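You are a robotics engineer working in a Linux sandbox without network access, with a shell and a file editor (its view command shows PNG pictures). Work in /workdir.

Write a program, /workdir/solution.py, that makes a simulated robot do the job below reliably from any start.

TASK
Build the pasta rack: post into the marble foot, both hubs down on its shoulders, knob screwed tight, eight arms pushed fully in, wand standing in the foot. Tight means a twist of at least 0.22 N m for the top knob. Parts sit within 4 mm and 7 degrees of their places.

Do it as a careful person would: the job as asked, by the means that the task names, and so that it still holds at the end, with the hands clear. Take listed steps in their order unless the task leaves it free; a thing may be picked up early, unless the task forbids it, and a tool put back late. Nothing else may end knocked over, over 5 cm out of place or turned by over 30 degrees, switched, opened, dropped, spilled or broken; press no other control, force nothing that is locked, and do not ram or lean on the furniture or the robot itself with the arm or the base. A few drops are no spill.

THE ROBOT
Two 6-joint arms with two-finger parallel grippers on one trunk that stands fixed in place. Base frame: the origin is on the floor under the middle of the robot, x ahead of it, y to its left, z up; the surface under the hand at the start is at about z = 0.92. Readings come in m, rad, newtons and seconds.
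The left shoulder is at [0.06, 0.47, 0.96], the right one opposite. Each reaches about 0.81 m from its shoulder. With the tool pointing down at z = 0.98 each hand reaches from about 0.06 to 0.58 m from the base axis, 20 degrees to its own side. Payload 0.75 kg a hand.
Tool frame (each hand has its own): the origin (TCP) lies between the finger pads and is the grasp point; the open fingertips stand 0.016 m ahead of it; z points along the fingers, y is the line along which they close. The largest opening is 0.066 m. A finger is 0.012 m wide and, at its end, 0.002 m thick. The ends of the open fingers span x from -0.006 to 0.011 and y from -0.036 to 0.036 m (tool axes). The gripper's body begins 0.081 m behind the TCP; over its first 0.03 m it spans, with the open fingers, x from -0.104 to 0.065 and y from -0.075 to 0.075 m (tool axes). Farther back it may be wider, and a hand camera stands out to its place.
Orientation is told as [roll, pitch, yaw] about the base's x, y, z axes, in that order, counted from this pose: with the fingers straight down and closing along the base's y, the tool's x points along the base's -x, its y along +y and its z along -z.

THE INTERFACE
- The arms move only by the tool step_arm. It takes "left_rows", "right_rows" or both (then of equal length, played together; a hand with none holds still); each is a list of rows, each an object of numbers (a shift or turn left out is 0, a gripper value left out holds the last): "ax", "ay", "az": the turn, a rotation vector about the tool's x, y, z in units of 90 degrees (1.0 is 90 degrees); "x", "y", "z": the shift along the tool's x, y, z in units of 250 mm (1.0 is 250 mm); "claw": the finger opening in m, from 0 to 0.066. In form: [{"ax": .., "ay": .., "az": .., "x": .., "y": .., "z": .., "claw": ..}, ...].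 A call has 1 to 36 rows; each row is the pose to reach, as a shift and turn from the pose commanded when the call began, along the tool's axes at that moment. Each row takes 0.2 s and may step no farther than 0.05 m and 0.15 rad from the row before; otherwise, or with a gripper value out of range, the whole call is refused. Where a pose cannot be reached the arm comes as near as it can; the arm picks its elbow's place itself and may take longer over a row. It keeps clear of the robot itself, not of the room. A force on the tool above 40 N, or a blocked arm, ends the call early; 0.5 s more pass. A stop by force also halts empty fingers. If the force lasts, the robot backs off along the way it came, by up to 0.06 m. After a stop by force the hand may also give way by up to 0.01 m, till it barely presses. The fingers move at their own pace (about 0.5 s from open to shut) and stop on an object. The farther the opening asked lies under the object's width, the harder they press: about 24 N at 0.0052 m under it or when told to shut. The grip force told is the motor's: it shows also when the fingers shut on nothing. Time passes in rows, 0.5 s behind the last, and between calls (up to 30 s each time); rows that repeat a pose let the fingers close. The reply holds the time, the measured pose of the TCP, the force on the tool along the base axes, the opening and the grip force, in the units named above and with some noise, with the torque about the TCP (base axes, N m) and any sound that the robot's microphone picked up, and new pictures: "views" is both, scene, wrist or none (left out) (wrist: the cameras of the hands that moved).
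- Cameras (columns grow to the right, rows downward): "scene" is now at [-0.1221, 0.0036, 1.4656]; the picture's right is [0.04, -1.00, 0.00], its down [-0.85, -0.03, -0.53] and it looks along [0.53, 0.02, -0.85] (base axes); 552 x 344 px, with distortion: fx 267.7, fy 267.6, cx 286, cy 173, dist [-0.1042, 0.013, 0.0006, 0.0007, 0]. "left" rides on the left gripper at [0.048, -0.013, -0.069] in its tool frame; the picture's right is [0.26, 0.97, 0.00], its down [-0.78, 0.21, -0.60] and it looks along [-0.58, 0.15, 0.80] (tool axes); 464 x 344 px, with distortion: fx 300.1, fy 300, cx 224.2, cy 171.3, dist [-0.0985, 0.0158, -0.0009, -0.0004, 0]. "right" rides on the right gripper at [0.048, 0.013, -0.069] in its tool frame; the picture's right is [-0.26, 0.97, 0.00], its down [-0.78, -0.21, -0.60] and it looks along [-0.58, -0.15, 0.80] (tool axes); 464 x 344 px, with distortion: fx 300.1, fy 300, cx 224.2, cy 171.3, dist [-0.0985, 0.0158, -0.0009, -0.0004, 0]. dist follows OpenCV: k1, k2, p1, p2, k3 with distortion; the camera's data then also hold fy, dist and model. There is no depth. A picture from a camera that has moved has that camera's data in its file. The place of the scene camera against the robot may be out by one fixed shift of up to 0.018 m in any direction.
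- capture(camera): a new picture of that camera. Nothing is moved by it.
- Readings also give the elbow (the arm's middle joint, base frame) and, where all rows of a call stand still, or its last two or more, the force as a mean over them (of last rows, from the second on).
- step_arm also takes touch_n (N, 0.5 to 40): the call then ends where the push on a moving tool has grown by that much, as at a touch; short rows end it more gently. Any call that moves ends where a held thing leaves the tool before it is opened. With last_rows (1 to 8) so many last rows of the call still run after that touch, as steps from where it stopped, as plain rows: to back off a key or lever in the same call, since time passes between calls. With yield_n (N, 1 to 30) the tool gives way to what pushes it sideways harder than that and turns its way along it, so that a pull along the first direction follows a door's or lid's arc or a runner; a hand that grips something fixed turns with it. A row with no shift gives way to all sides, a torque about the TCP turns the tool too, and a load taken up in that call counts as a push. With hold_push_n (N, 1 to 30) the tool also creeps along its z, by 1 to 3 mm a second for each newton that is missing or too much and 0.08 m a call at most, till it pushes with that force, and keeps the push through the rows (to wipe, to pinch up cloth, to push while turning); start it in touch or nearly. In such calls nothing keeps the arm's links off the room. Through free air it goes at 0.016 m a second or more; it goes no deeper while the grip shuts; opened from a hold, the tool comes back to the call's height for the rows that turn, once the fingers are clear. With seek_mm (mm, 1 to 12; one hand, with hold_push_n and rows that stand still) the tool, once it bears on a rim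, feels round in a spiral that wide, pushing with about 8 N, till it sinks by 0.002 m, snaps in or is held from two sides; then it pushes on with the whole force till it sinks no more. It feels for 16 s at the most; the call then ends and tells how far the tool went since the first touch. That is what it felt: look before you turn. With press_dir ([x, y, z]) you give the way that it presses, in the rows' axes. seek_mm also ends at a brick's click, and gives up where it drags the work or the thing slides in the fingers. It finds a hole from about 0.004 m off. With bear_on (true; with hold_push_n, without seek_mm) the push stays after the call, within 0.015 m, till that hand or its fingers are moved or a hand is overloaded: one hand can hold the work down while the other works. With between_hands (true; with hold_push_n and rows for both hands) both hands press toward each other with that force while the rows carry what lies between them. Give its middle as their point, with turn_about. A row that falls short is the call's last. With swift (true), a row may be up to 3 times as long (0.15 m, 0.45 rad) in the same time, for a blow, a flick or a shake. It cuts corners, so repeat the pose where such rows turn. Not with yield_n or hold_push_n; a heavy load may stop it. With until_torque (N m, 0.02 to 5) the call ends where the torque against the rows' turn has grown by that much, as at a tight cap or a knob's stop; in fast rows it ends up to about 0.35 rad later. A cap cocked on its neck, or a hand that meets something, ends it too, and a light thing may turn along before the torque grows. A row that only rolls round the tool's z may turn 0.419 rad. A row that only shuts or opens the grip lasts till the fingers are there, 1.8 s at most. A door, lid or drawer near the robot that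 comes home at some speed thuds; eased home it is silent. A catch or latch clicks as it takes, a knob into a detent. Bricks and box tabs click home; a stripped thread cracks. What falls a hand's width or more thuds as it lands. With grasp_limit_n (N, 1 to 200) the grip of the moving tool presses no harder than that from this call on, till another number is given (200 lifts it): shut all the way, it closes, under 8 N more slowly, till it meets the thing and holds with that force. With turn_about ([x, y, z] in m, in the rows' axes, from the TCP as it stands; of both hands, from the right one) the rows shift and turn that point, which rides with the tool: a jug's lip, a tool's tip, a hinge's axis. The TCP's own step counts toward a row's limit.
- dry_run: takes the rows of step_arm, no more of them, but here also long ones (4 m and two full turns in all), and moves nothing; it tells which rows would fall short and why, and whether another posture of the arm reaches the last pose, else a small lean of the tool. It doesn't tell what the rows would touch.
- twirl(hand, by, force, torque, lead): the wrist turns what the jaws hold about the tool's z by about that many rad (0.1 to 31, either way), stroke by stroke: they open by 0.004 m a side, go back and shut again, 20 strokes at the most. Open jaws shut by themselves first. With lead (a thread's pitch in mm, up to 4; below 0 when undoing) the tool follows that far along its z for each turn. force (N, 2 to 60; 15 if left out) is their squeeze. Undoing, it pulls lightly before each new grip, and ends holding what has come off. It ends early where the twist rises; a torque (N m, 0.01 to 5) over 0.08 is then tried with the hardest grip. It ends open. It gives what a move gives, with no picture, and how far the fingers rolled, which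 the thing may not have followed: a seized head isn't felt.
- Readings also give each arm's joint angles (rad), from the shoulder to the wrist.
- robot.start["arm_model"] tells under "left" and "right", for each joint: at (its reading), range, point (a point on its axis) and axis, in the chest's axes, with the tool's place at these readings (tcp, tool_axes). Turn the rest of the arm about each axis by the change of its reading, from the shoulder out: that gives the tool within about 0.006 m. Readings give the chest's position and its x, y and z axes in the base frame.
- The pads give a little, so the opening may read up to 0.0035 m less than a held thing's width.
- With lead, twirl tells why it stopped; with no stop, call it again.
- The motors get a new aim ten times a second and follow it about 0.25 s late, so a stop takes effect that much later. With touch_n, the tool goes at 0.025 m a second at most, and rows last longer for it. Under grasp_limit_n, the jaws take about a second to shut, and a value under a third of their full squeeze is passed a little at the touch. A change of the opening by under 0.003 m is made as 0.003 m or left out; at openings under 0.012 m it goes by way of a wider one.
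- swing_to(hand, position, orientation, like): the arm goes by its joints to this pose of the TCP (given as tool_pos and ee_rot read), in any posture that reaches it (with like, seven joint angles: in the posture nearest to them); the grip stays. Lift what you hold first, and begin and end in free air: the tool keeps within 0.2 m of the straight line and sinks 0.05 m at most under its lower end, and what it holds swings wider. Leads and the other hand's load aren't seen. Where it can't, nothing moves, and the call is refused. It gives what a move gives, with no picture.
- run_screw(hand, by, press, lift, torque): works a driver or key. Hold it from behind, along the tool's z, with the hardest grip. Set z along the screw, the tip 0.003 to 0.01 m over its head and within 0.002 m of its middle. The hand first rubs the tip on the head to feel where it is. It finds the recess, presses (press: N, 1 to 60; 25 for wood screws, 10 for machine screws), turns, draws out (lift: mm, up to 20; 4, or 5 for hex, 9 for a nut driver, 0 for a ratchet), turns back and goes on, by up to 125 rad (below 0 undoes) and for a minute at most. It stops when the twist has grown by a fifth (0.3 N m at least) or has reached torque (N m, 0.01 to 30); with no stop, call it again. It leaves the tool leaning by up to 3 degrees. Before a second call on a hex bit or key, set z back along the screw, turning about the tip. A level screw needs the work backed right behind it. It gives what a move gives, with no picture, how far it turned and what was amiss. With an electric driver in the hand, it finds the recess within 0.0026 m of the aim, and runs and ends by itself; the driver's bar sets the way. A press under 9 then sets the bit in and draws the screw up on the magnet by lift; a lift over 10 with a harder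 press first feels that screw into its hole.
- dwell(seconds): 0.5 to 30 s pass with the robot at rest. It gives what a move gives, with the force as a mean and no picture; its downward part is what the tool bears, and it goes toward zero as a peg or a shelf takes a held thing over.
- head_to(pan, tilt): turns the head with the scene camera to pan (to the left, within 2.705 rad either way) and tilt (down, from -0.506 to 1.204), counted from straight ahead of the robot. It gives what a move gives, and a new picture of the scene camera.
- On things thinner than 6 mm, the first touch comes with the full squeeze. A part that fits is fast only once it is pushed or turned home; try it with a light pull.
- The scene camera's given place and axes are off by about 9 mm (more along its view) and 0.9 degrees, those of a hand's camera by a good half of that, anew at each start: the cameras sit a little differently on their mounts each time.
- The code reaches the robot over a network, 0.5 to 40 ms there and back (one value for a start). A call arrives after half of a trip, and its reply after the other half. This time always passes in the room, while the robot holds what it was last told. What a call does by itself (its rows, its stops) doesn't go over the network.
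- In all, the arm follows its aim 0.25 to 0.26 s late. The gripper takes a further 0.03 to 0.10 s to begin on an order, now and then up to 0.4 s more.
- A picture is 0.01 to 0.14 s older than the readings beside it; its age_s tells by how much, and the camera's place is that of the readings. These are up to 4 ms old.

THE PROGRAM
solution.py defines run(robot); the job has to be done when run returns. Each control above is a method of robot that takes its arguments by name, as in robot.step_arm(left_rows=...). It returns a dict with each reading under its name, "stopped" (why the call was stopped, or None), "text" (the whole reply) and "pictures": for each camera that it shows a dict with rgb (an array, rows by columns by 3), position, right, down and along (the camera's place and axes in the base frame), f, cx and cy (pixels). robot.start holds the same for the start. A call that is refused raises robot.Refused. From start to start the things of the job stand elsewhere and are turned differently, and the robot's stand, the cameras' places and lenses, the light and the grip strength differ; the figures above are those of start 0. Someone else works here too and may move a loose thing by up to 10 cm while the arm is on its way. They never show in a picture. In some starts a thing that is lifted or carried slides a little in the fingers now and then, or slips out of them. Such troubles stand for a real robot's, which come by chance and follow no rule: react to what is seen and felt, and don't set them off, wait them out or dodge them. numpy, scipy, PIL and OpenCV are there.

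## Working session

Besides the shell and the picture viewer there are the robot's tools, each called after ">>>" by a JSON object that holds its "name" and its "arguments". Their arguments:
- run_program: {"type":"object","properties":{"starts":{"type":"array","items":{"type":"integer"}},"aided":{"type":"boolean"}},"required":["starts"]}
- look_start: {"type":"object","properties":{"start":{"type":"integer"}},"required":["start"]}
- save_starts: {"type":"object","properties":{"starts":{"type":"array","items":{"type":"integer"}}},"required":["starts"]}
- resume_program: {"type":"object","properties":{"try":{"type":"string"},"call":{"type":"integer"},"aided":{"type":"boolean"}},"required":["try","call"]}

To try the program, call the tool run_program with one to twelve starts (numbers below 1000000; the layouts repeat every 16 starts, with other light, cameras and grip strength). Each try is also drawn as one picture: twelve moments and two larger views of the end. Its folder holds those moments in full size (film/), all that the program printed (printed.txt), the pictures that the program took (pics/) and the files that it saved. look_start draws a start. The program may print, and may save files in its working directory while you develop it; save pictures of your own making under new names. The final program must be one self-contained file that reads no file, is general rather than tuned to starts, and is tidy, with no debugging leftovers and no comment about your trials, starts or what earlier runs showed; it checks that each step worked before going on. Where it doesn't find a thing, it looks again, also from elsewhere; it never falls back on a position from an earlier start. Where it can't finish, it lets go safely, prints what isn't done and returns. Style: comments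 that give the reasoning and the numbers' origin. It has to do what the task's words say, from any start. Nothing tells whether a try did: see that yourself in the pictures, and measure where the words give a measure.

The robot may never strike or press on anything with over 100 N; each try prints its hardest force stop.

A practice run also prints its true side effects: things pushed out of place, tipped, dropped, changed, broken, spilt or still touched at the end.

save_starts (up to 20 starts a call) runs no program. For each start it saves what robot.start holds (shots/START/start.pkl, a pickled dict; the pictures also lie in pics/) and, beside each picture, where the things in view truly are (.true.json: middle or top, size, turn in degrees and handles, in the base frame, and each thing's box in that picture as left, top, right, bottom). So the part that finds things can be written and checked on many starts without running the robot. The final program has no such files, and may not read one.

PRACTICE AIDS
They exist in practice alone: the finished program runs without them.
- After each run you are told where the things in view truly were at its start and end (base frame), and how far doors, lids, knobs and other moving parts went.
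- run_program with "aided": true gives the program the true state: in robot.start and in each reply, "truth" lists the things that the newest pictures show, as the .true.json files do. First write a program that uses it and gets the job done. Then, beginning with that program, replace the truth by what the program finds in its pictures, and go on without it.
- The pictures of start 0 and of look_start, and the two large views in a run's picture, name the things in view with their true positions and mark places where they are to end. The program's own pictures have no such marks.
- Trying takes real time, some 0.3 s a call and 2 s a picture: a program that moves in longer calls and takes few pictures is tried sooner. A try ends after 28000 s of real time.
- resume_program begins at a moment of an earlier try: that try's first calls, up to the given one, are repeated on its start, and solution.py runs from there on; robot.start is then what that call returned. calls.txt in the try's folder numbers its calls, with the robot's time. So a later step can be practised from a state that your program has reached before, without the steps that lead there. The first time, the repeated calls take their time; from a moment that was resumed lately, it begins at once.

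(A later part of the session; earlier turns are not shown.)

View /workdir/runs/030_start86/film.png

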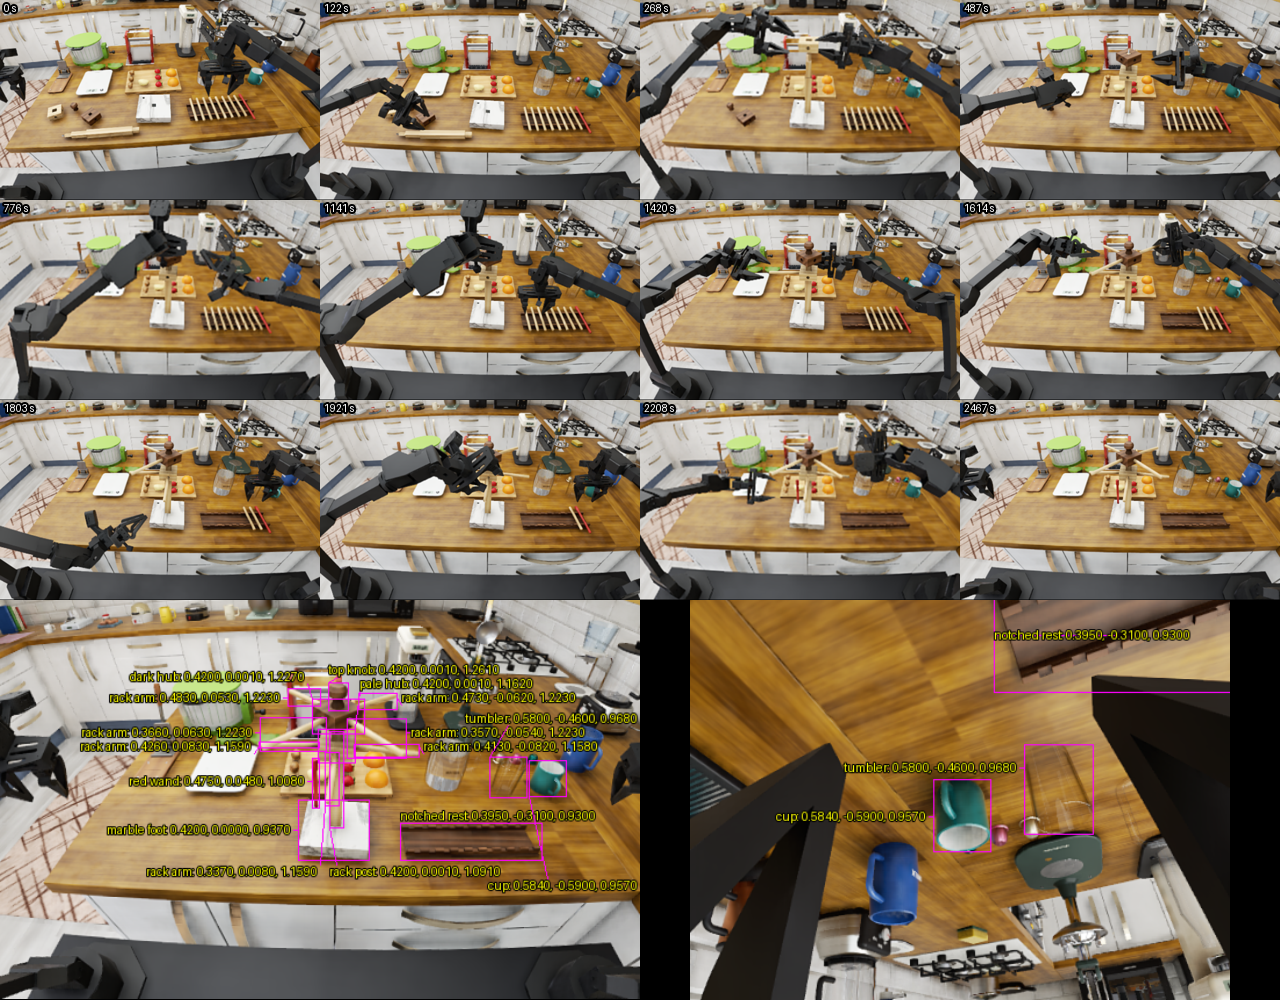

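View /workdir/runs/030_start88/film.png

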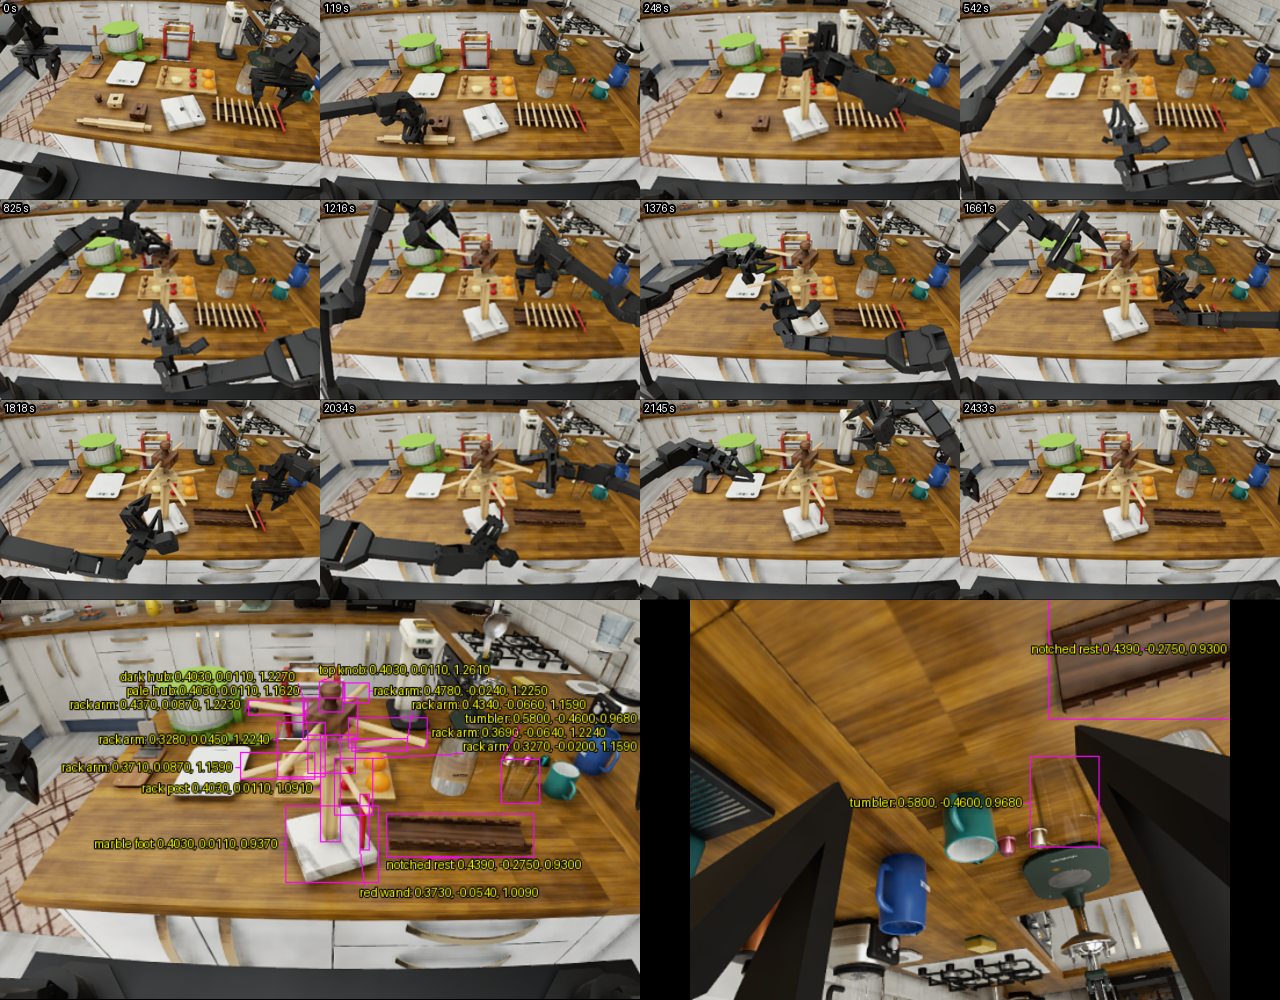

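View /workdir/runs/030_start90/film.png

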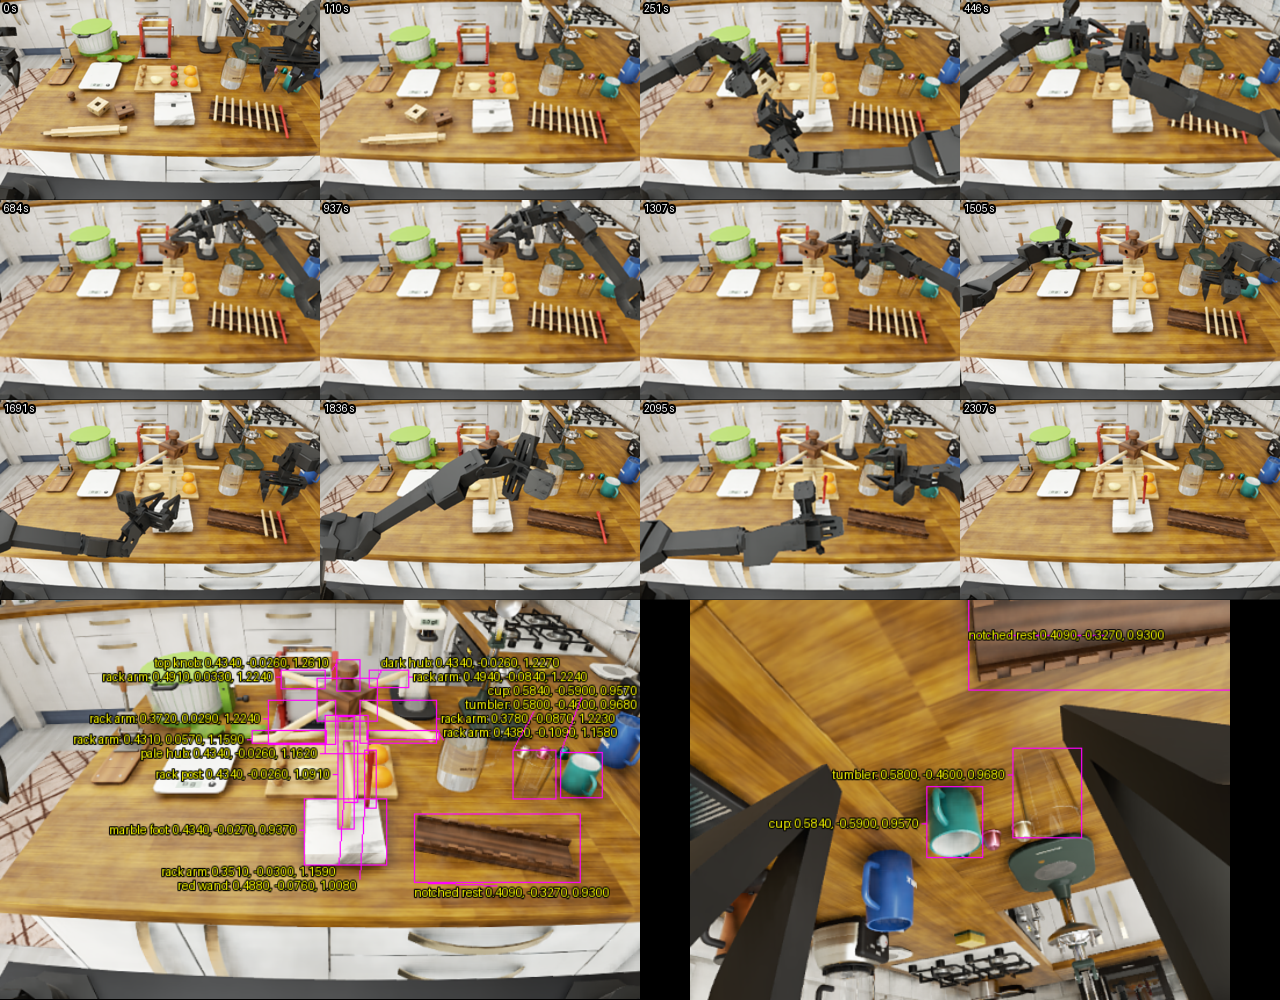

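View /workdir/runs/030_start93/film.png

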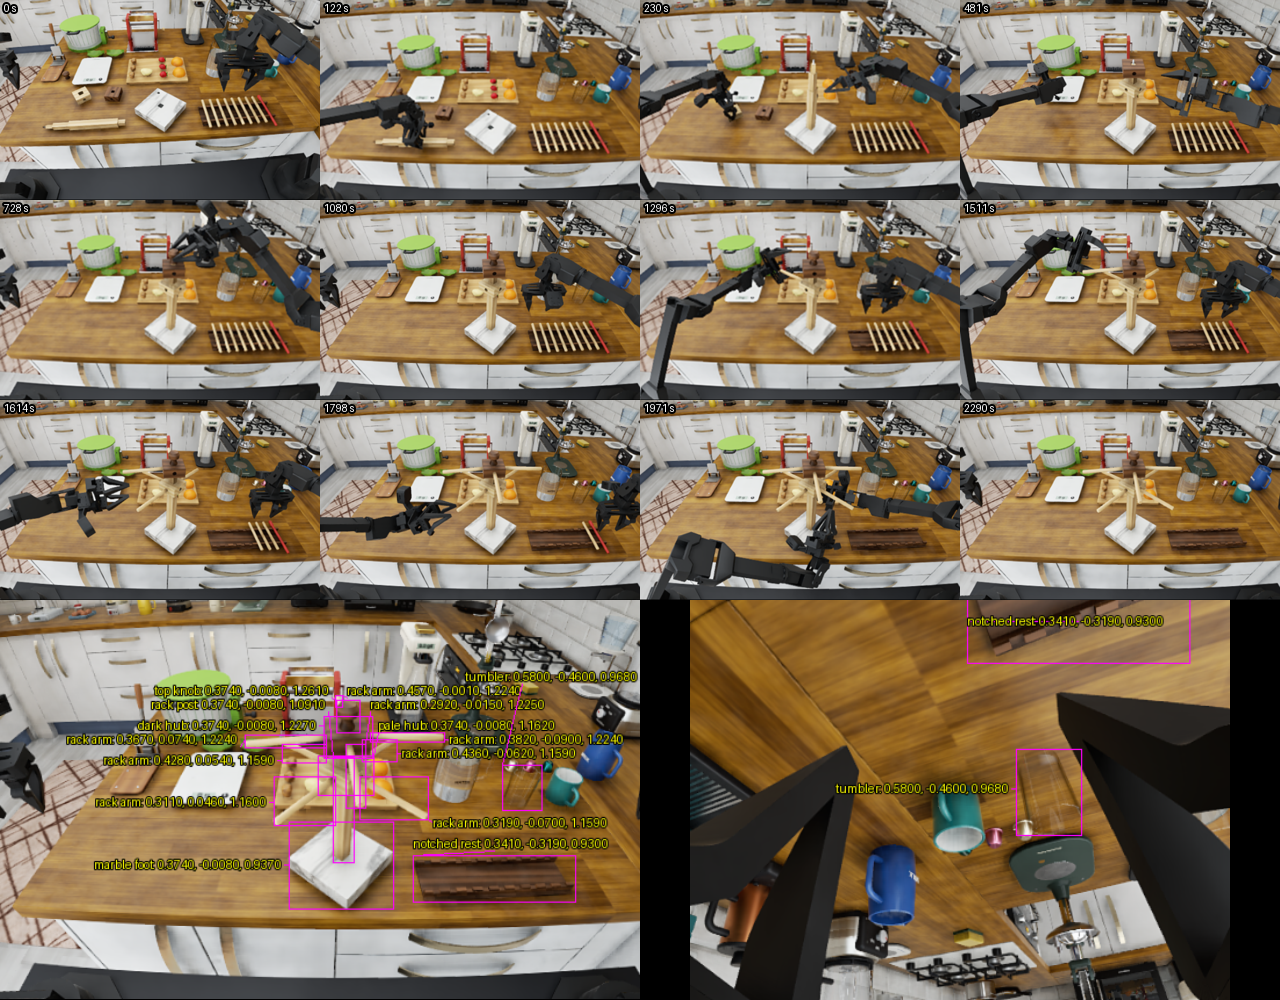

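```bash
cd /workdir && ls runs/030_start86 runs/030_start86/film && ls runs/030_start86/pics | tail -8 && for s in 86 87 88 89 90 91 92 93 94 95 96 97; do echo "== $s"; cat runs/030_start$s/printed.txt; done
```

```text
runs/030_start86:
calls.txt
film
film.png
pics
printed.txt
solution.py

runs/030_start86/film:
00_0s.png
01_122s.png
02_268s.png
03_487s.png
04_776s.png
05_1141s.png
06_1420s.png
07_1614s.png
08_1803s.png
09_1921s.png
10_2208s.png
11_2467s.png
981_left.json
981_left.png
988_left.json
988_left.png
993_left.json
993_left.png
998_left.json
998_left.png
== 86
Setback: the knob has turned in the fingers.
The knob held against 0.42 N m.
Setback: the rod 2 is not where it was.
== 87
The knob held against 0.30 N m.
== 88
The knob held against 0.34 N m.
== 89
The knob held against 0.39 N m.
== 90
The knob held against 0.48 N m.
== 91
Setback: the pale hub has moved.
Setback: the pale hub has been moved.
The knob held against 0.34 N m.
== 92
The knob held against 0.61 N m.
Setback: no free way for the left arm.
Setback: the rod 8 has come out a little.
Setback: the rod 2 is not where it was.
== 93
The knob held against 0.46 N m.
== 94
The knob held against 0.33 N m.
Setback: the rod 6 has come out a little.
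== 95
Setback: the right arm was stopped: out of reach.
The knob held against 0.33 N m.
== 96
Setback: the post has been moved.
The knob held against 0.38 N m.
Setback: no free way for the left arm.
Setback: no free way for the left arm.
== 97
The knob held against 0.38 N m.
Setback: the right arm was stopped: out of reach.
Setback: the rod 2 has come out a little.
Setback: the rod 2 has come out a little.
```

```bash
cd /workdir && cat > tmp/lastpics.py <<'EOF'
import sys,glob,os,json,cv2,numpy as np
run=sys.argv[1]; n=int(sys.argv[2]); out=sys.argv[3]
fs=[f for f in glob.glob(f'runs/{run}/pics/*.png') if 'scene' not in f]
fs.sort(key=lambda f:int(os.path.basename(f).split('_')[0]))
fs=fs[-n:]
tiles=[]
for f in fs:
    im=cv2.imread(f); im=cv2.resize(im,(348,258),interpolation=cv2.INTER_AREA)
    cv2.putText(im,os.path.basename(f)[:-4],(3,14),cv2.FONT_HERSHEY_SIMPLEX,0.5,(0,255,255),1)
    tiles.append(im)
while len(tiles)%4: tiles.append(np.zeros_like(tiles[0]))
cv2.imwrite(out,np.vstack([np.hstack(tiles[i:i+4]) for i in range(0,len(tiles),4)]))
print(fs[0],fs[-1])
EOF
for s in 86 88 90 93; do python3 tmp/lastpics.py 030_start$s 16 tmp/last_$s.png; ls runs/030_start$s/pics | wc -l; tail -3 runs/030_start$s/calls.txt | cut -c1-160; done; sed -n '/def inspect/,$p' solution.py
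```

```text
runs/030_start86/pics/1422_right.png runs/030_start86/pics/1454_left.png
470
1402 2458.1 s step_arm
1403 2465.8 s step_arm
1404 2467.1 s step_arm
runs/030_start88/pics/1365_right.png runs/030_start88/pics/1398_left.png
474
1350 2425.0 s step_arm
1351 2432.7 s step_arm
1352 2433.5 s step_arm
runs/030_start90/pics/1319_right.png runs/030_start90/pics/1351_left.png
430
1301 2293.4 s step_arm
1302 2300.5 s step_arm
1303 2306.7 s step_arm
runs/030_start93/pics/1240_right.png runs/030_start93/pics/1273_left.png
410
1221 2280.3 s step_arm
1222 2288.0 s step_arm
1223 2289.6 s step_arm
    def inspect(self):
        """Each push has jolted the rods that were in before, so see that all are still in place.

        A rod has 3.3 degrees of play in its hole. It hangs down by that, which puts its middle
        3.4 mm low; to stay within the task's 4 mm, it must not point sideways as well."""
        touched = True
        while touched:
            touched = False
            for rod in sorted(self.kit.rods, key=lambda rod: heading(rod.pose()[:3, 2])):
                if not self.sits(rod):
                    raise Stuck(f'the {rod.name} has come out a little')
                rod.home = True
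                if abs(rod.offset()[1]) > 1.5 * MM and self.straightened[rod] < 3:
                    self.straightened[rod] += 1
                    touched |= self.straighten(rod)

    def straighten(self, rod):
        """Pinch a seated rod lightly and swing it straight; gives whether a hand gets there. It is
        kept within its play all along, so that the rack isn't rocked and the other rods stay as they are."""
        hands, placed, choices = self.hands, rod.pose(), []
        lift = 2.5 * MM * UP        # it hangs at the lower end of its play
        for arm in self.arms:
            space = hands.space(arm, PINCHES.opening, (), touched=[rod], alone=True)
            tools = shifted(placed @ spins(24)[:, None] @ PINCHES.poses, lift)
            choices += hands.choices(arm, PINCHES, tools, lambda T: [(T @ BACK, space), (T, space)]).values()
        choice = max(choices, key=lambda choice: choice.score, default=None)
        if not choice:
            return False
        hands.approach(rod, choice)
        choice = hands.close_in(rod, choice._replace(placed=placed))
        try:
            self.motion.fingers(choice.arm, 6.5 * MM, 4)        # 3.5 mm under its width, for half the full squeeze
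            pinched = hands.between_pads(rod, choice._replace(placed=shifted(choice.placed, lift)))
            straight = twisted(rod.parent.pose() @ rod.seat.local, rod.offset() * [1, 0, 0, 0, 1, 0])
            self.motion.settle(choice.arm, shifted(straight, lift) @ inverse(pinched), 1.2 * MM, tries=3)
        finally:
            hands.let_go(choice.arm)
        return True

    def go_home(self):
        for arm in self.arms:
            self.hands.go(arm, HOME, None if self.hands.held(arm) else WIDE_OPEN)

    def finish(self):
        """Put down what is still held, get the hands clear, and tell what isn't done."""
        for step in (self.loosen_up, self.unload, self.go_home):
            try:
                step()
            except self.troubles as trouble:
                print(f'Setback: {trouble}.')
        for part, _ in self.todo():
            print(f'Not done: the {part.name}.')


def run(robot):
    job = Job(robot)
    job.build()
    job.finish()
```

View /workdir/tmp/last_86.png

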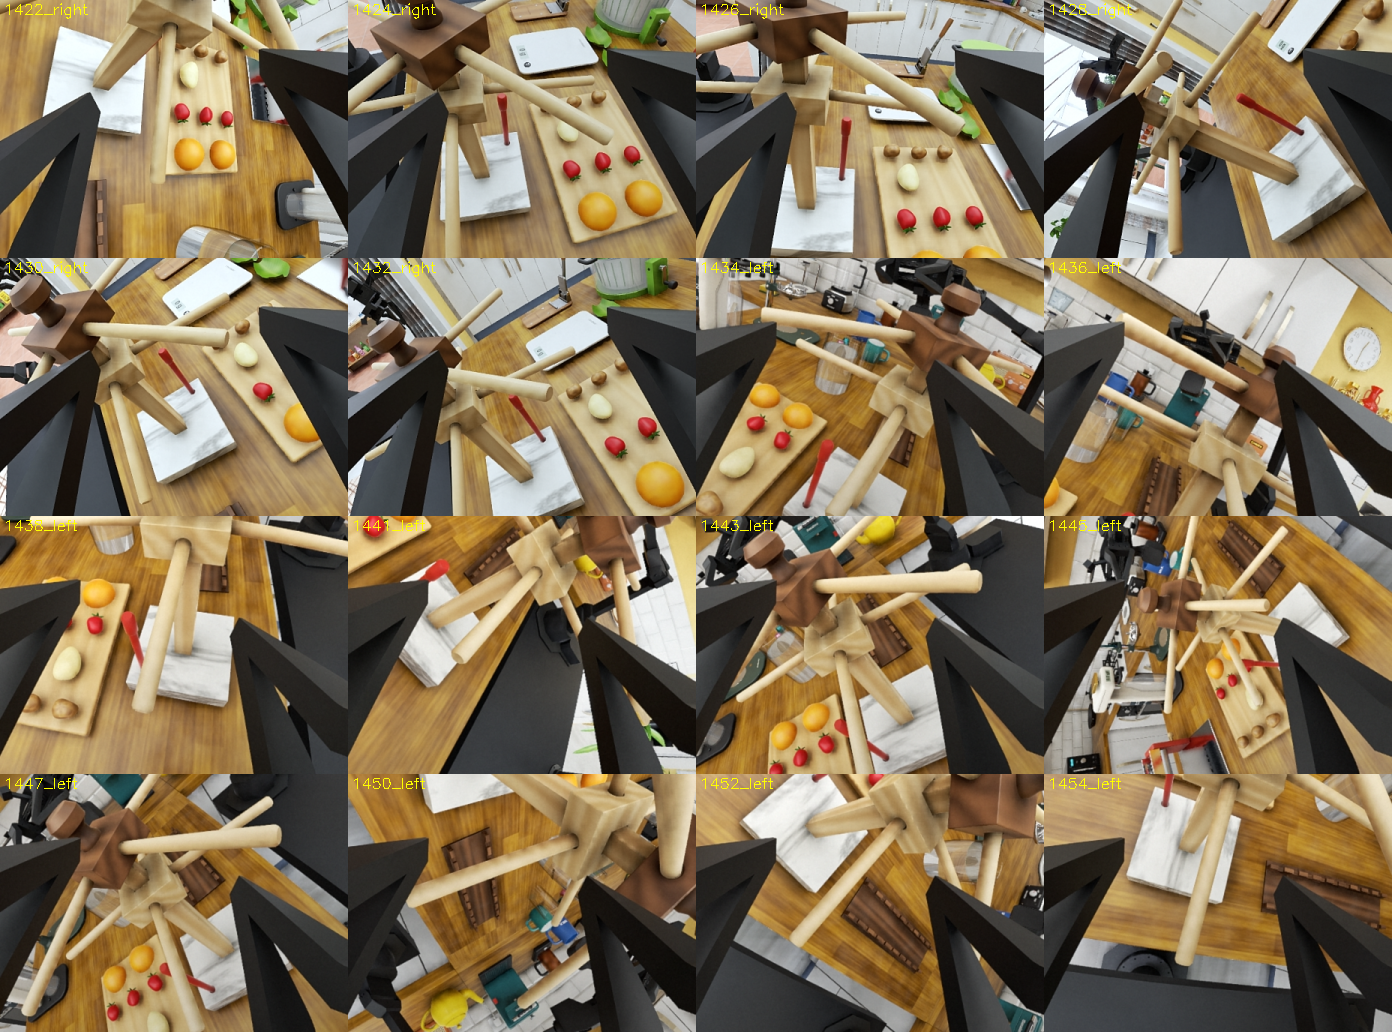

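View /workdir/tmp/last_93.png

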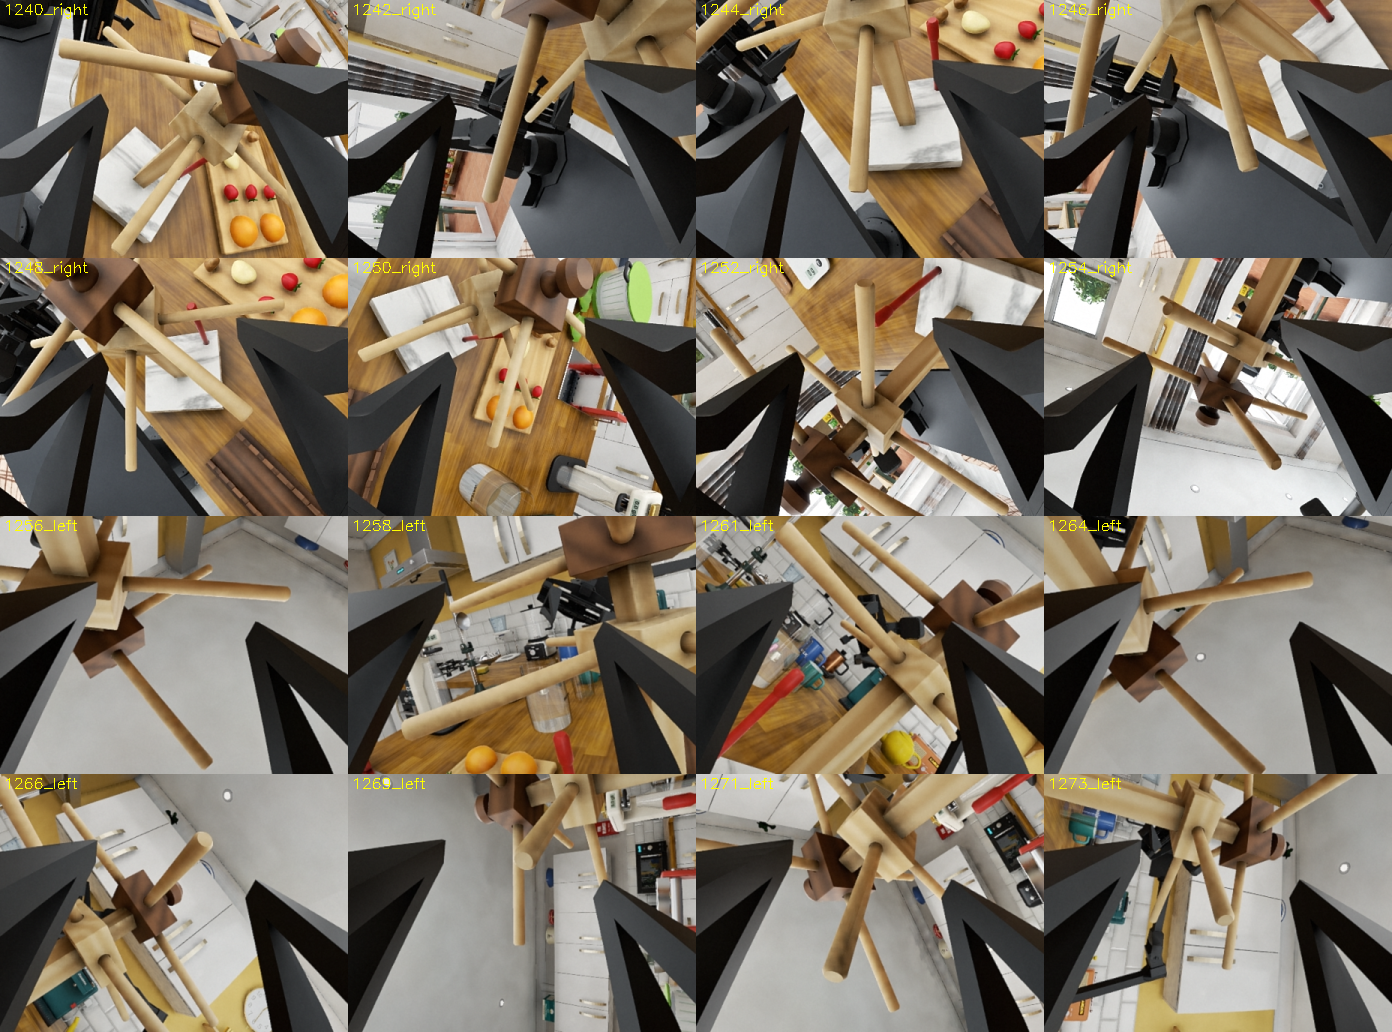

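View /workdir/tmp/last_88.png

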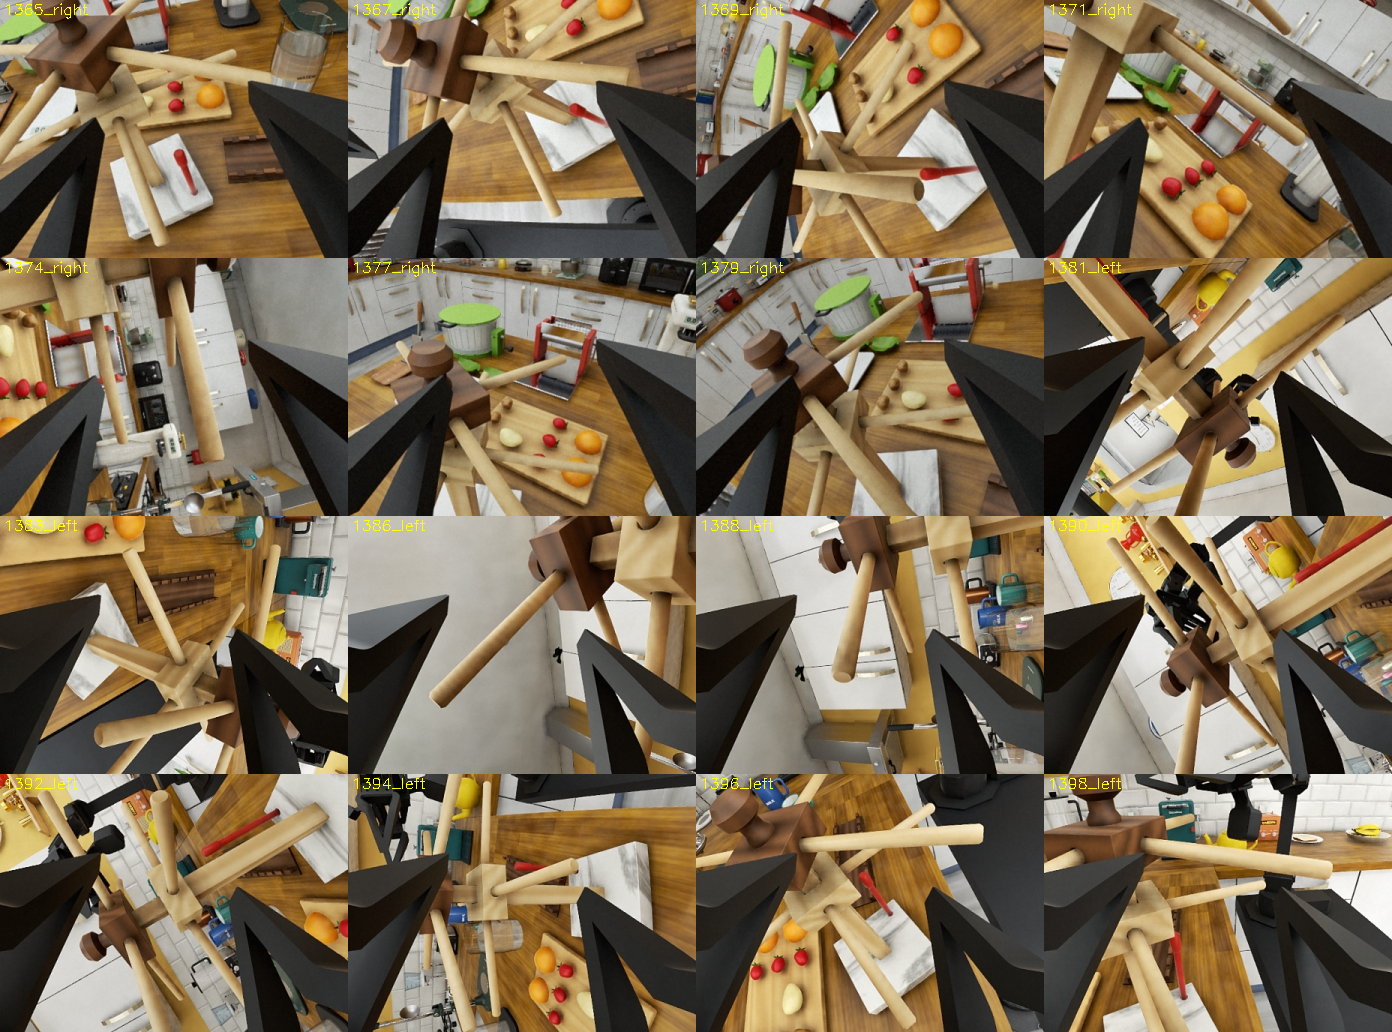

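View /workdir/tmp/last_90.png

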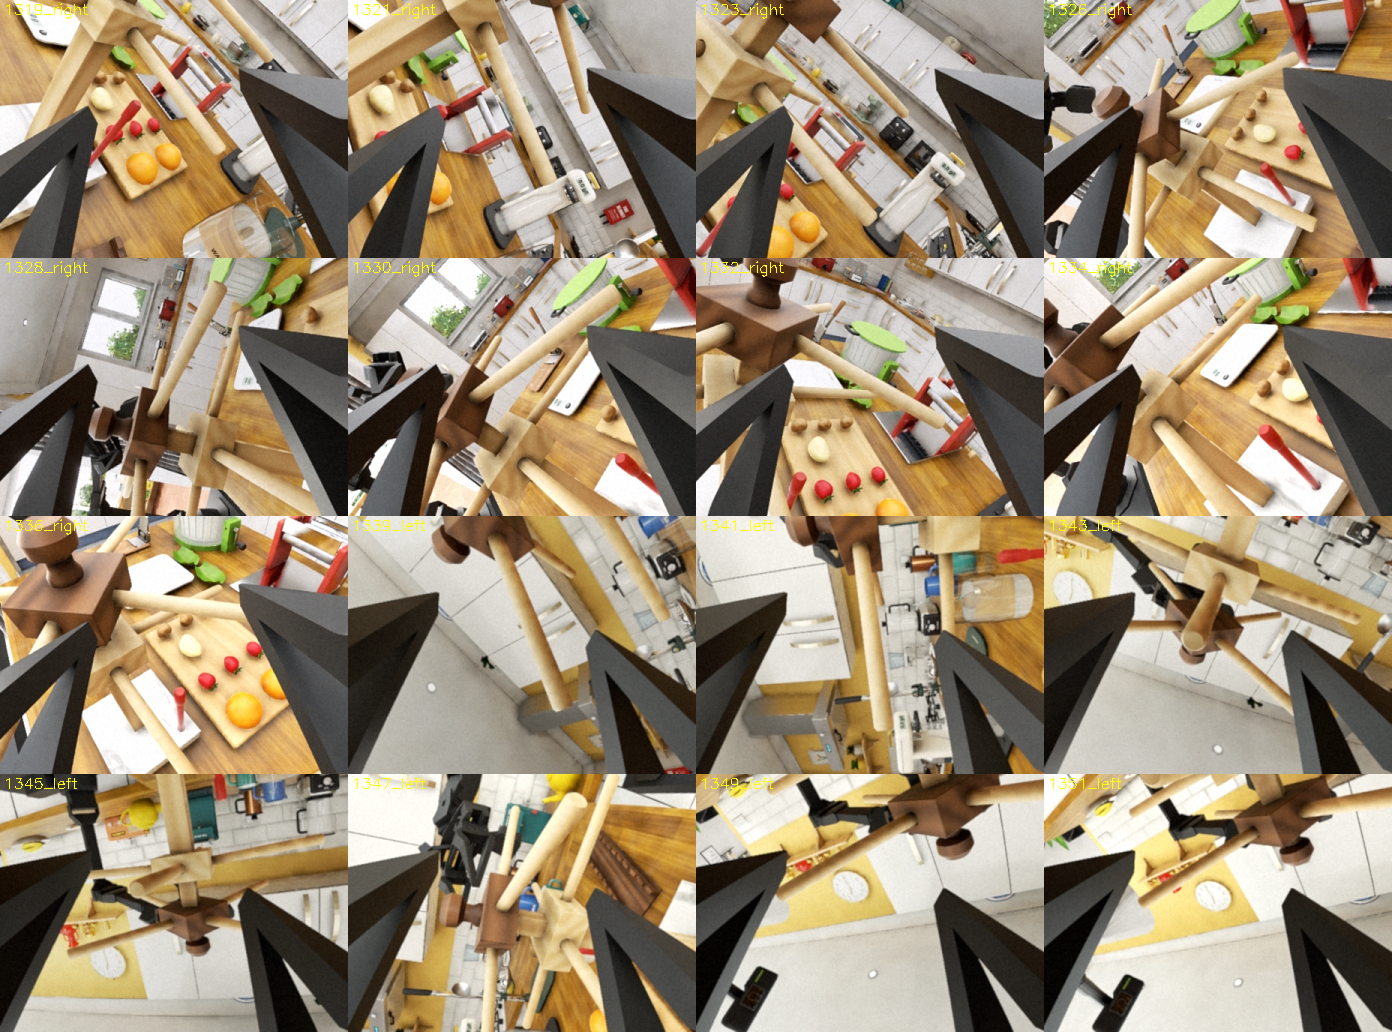

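```bash
cd /workdir && cat > tmp/end30.py <<'EOF'
import numpy as np
# start: (pale xy, pale yaw, dark xy, dark yaw, rods [(x,y,z,yaw)], foot xy, foot yaw, wand xyz)
D={
86:((420,1),86,(420,1),-50,[(483,53,1223,-140),(426,83,1159,-94),(366,63,1223,130),(473,-62,1223,-49),(337,8,1159,-4),(413,-82,1158,-95),(357,-54,1223,41)],(420,0),86,(475,48,1008)),
87:((366,-8),-166,(366,-8),-32,[(411,61,1224,-123),(447,12,1158,13),(346,72,1159,-76),(437,-52,1224,-32),(296,36,1223,-32),(385,-89,1158,103),(286,-27,1159,-167),(321,-78,1223,57)],(366,-8),102,(407,54,1008)),
88:((403,11),112,(403,11),-24,[(437,87,1223,66),(371,87,1159,114),(478,-24,1225,-25),(328,45,1224,-24),(434,-66,1159,112),(327,-20,1159,22),(369,-64,1224,65)],(403,11),-69,(373,-54,1009)),
89:((415,-3),-159,(415,-3),158,[(445,75,1225,-111),(492,27,1159,-159),(384,74,1159,112),(492,-33,1223,-22),(338,29,1223,-22),(444,-80,1159,111),(338,-33,1158,-159),(383,-79,1224,67)],(415,-2),-157,(347,26,1008)),
90:((434,-26),92,(434,-26),47,[(491,33,1224,-134),(431,57,1159,92),(494,-84,1224,-43),(372,29,1224,-42),(438,-109,1158,-87),(351,-30,1159,-178),(378,-87,1223,48)],(434,-27),2,(488,-76,1008)),
91:((417,18),160,(417,18),-63,[(492,55,1223,26),(446,96,1158,70),(496,-10,1158,-19),(379,92,1223,117),(454,-55,1224,-63),(339,45,1159,-19),(389,-61,1158,70),(343,-20,1223,28)],(417,18),-106,(352,-16,1008)),
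92:((462,-23),-9,(462,-24),37,[(529,25,1223,-144),(474,58,1159,-98),(544,-35,1159,-7),(412,42,1224,-52),(513,-89,1224,-52),(381,-10,1158,-10),(450,-105,1159,82),(397,-74,1223,37)],(463,-23),82,(521,21,1008)),
93:((374,-8),-131,(374,-8),95,[(428,54,1159,-131),(457,-1,1224,-176),(367,74,1224,-85),(436,-62,1159,-41),(311,46,1160,139),(382,-90,1224,95),(292,-15,1225,4),(319,-70,1159,-131)],(374,-8),50,None),
94:((409,-43),86,(410,-42),-138,[(471,13,1224,-138),(415,40,1159,86),(492,-49,1159,176),(355,20,1224,131),(466,-103,1224,-47),(325,-35,1158,-6),(404,-125,1159,-93),(348,-98,1223,42)],(409,-42),-93,(354,-91,1008)),
95:((406,-2),-12,(406,-2),34,[(475,44,1224,-146),(422,80,1159,79),(487,-18,1159,169),(360,67,1224,-57),(450,-72,1224,-58),(325,14,1158,-11),(388,-85,1158,78),(336,-47,1224,33)],(406,-2),-101,(344,-44,1008)),
96:((381,0),107,(381,0),-119,[(422,73,1223,61),(460,24,1159,-164),(357,80,1159,106),(454,-40,1224,-28),(309,40,1224,-28),(404,-79,1159,107),(301,-23,1159,-164),(340,-72,1224,60)],(381,0),16,(445,-35,1008)),
97:((426,-10),-114,(426,-10),-70,[(458,67,1159,-113),(503,21,1223,23),(396,68,1224,110),(502,-42,1159,-22),(349,23,1158,-23),(453,-88,1223,109),(348,-39,1223,-159),(392,-85,1159,66)],(426,-10),66,(494,17,1008)),
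}
for s,(p,py,d,dy,rods,f,fy,w) in D.items():
    out=[]
    for x,y,z,yaw in rods:
        c,h,z0=(p,py,1162) if z<1200 else (d,dy,1227)
        v=np.array([x-c[0],y-c[1]]); a=np.degrees(np.arctan2(v[1],v[0])); e=(a-h+45)%90-45
        r=np.hypot(*v); ey=(yaw-h+45)%90-45
        out.append(f'{r:.1f}/{r*np.radians(e):+.1f}/{ey:+d}/{z-z0}')
    ww=''
    if w:
        v=np.array(w[:2])-f; t=np.radians(fy); ww=f'wand {v[0]*np.cos(t)+v[1]*np.sin(t):.1f},{-v[0]*np.sin(t)+v[1]*np.cos(t):.1f}'
    print(s,' '.join(out),ww)
EOF
python3 tmp/end30.py
```

```text
86 81.7/-0.7/+0/-4 82.2/-0.3/+0/-3 82.2/+1.5/+0/-4 82.3/+0.1/+1/-4 83.3/-1.2/+0/-3 83.3/-1.2/-1/-4 83.6/+1.6/+1/-4 wand 51.7,-51.5
87 82.4/-1.6/-1/-3 83.4/-0.2/-1/-4 82.5/+0.1/+0/-3 83.5/+0.3/+0/-3 82.7/-0.2/+0/-4 83.2/-1.2/-1/-4 82.2/-0.9/-1/-3 83.2/-1.1/-1/-4 wand 52.1,-53.0
88 83.3/-0.1/+0/-4 82.5/+1.2/+2/-3 82.8/-1.5/-1/-2 82.3/-0.6/+0/-3 83.0/-0.1/+0/-3 82.1/+0.3/+0/-3 82.3/-0.6/-1/-3 wand 49.9,-51.3
89 83.6/+1.4/+1/-2 82.6/+0.4/+0/-3 83.0/+1.3/+1/-3 82.6/+1.0/+0/-4 83.4/-0.8/+0/-4 82.3/-0.5/+0/-3 82.6/+0.4/+0/-4 82.5/-1.2/-1/-3 wand 51.7,-52.3
90 82.0/-1.4/-1/-3 83.1/+0.1/+0/-3 83.5/-1.5/+0/-3 82.9/+2.1/+1/-3 83.1/+1.1/+1/-4 83.1/+1.1/+0/-3 82.8/+0.6/+1/-4 wand 52.3,-50.9
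91 83.6/-1.1/-1/-4 83.2/-0.6/+0/-4 83.8/+0.7/+1/-4 83.2/+0.3/+0/-4 81.8/-0.2/+0/-3 82.5/+1.3/+1/-3 83.8/+0.7/+0/-4 83.2/+0.3/+1/-4 wand 50.6,-53.1
92 83.0/-1.2/-1/-4 81.9/+0.8/+1/-3 82.9/+1.0/+2/-3 82.8/+0.2/+1/-3 82.6/+1.6/+1/-3 82.0/-0.2/-1/-4 82.9/+1.0/+1/-3 82.0/+0.8/+0/-4 wand 51.6,-51.3
93 82.2/-0.1/+0/-3 83.3/-0.3/-1/-3 82.3/-0.2/+0/-3 82.2/-0.1/+0/-3 83.0/+0.6/+0/-2 82.4/+0.8/+0/-3 82.3/-0.2/-1/-2 82.9/-0.8/+0/-3 
94 82.1/+0.1/+0/-3 83.2/-0.2/+0/-3 83.2/-0.2/+0/-3 82.9/-0.6/-1/-3 82.8/+0.8/+1/-3 84.4/-2.1/-2/-4 82.2/+0.7/+1/-3 83.5/+0.1/+0/-4 wand 51.8,-52.4
95 82.9/-0.4/+0/-3 83.5/+1.4/+1/-3 82.6/+1.2/+1/-3 82.9/-0.4/-1/-3 82.7/-2.7/-2/-3 82.6/+1.2/+1/-4 84.9/-0.3/+0/-4 83.2/-1.8/-1/-3 wand 53.1,-52.8
96 83.7/-0.5/+0/-4 82.6/-0.1/-1/-3 83.5/-0.4/-1/-3 83.2/+0.4/+1/-3 82.4/-0.1/+1/-3 82.3/-1.1/+0/-3 83.2/-1.4/-1/-3 82.9/-1.0/-1/-3 wand 51.9,-51.3
97 83.4/+2.1/+1/-3 83.0/+2.8/+3/-4 83.6/+1.5/+0/-3 82.5/+1.7/+2/-3 83.8/+1.2/+1/-4 82.5/-1.3/-1/-4 83.2/+0.6/+1/-4 82.3/-0.6/+0/-3 wand 52.3,-51.1
```

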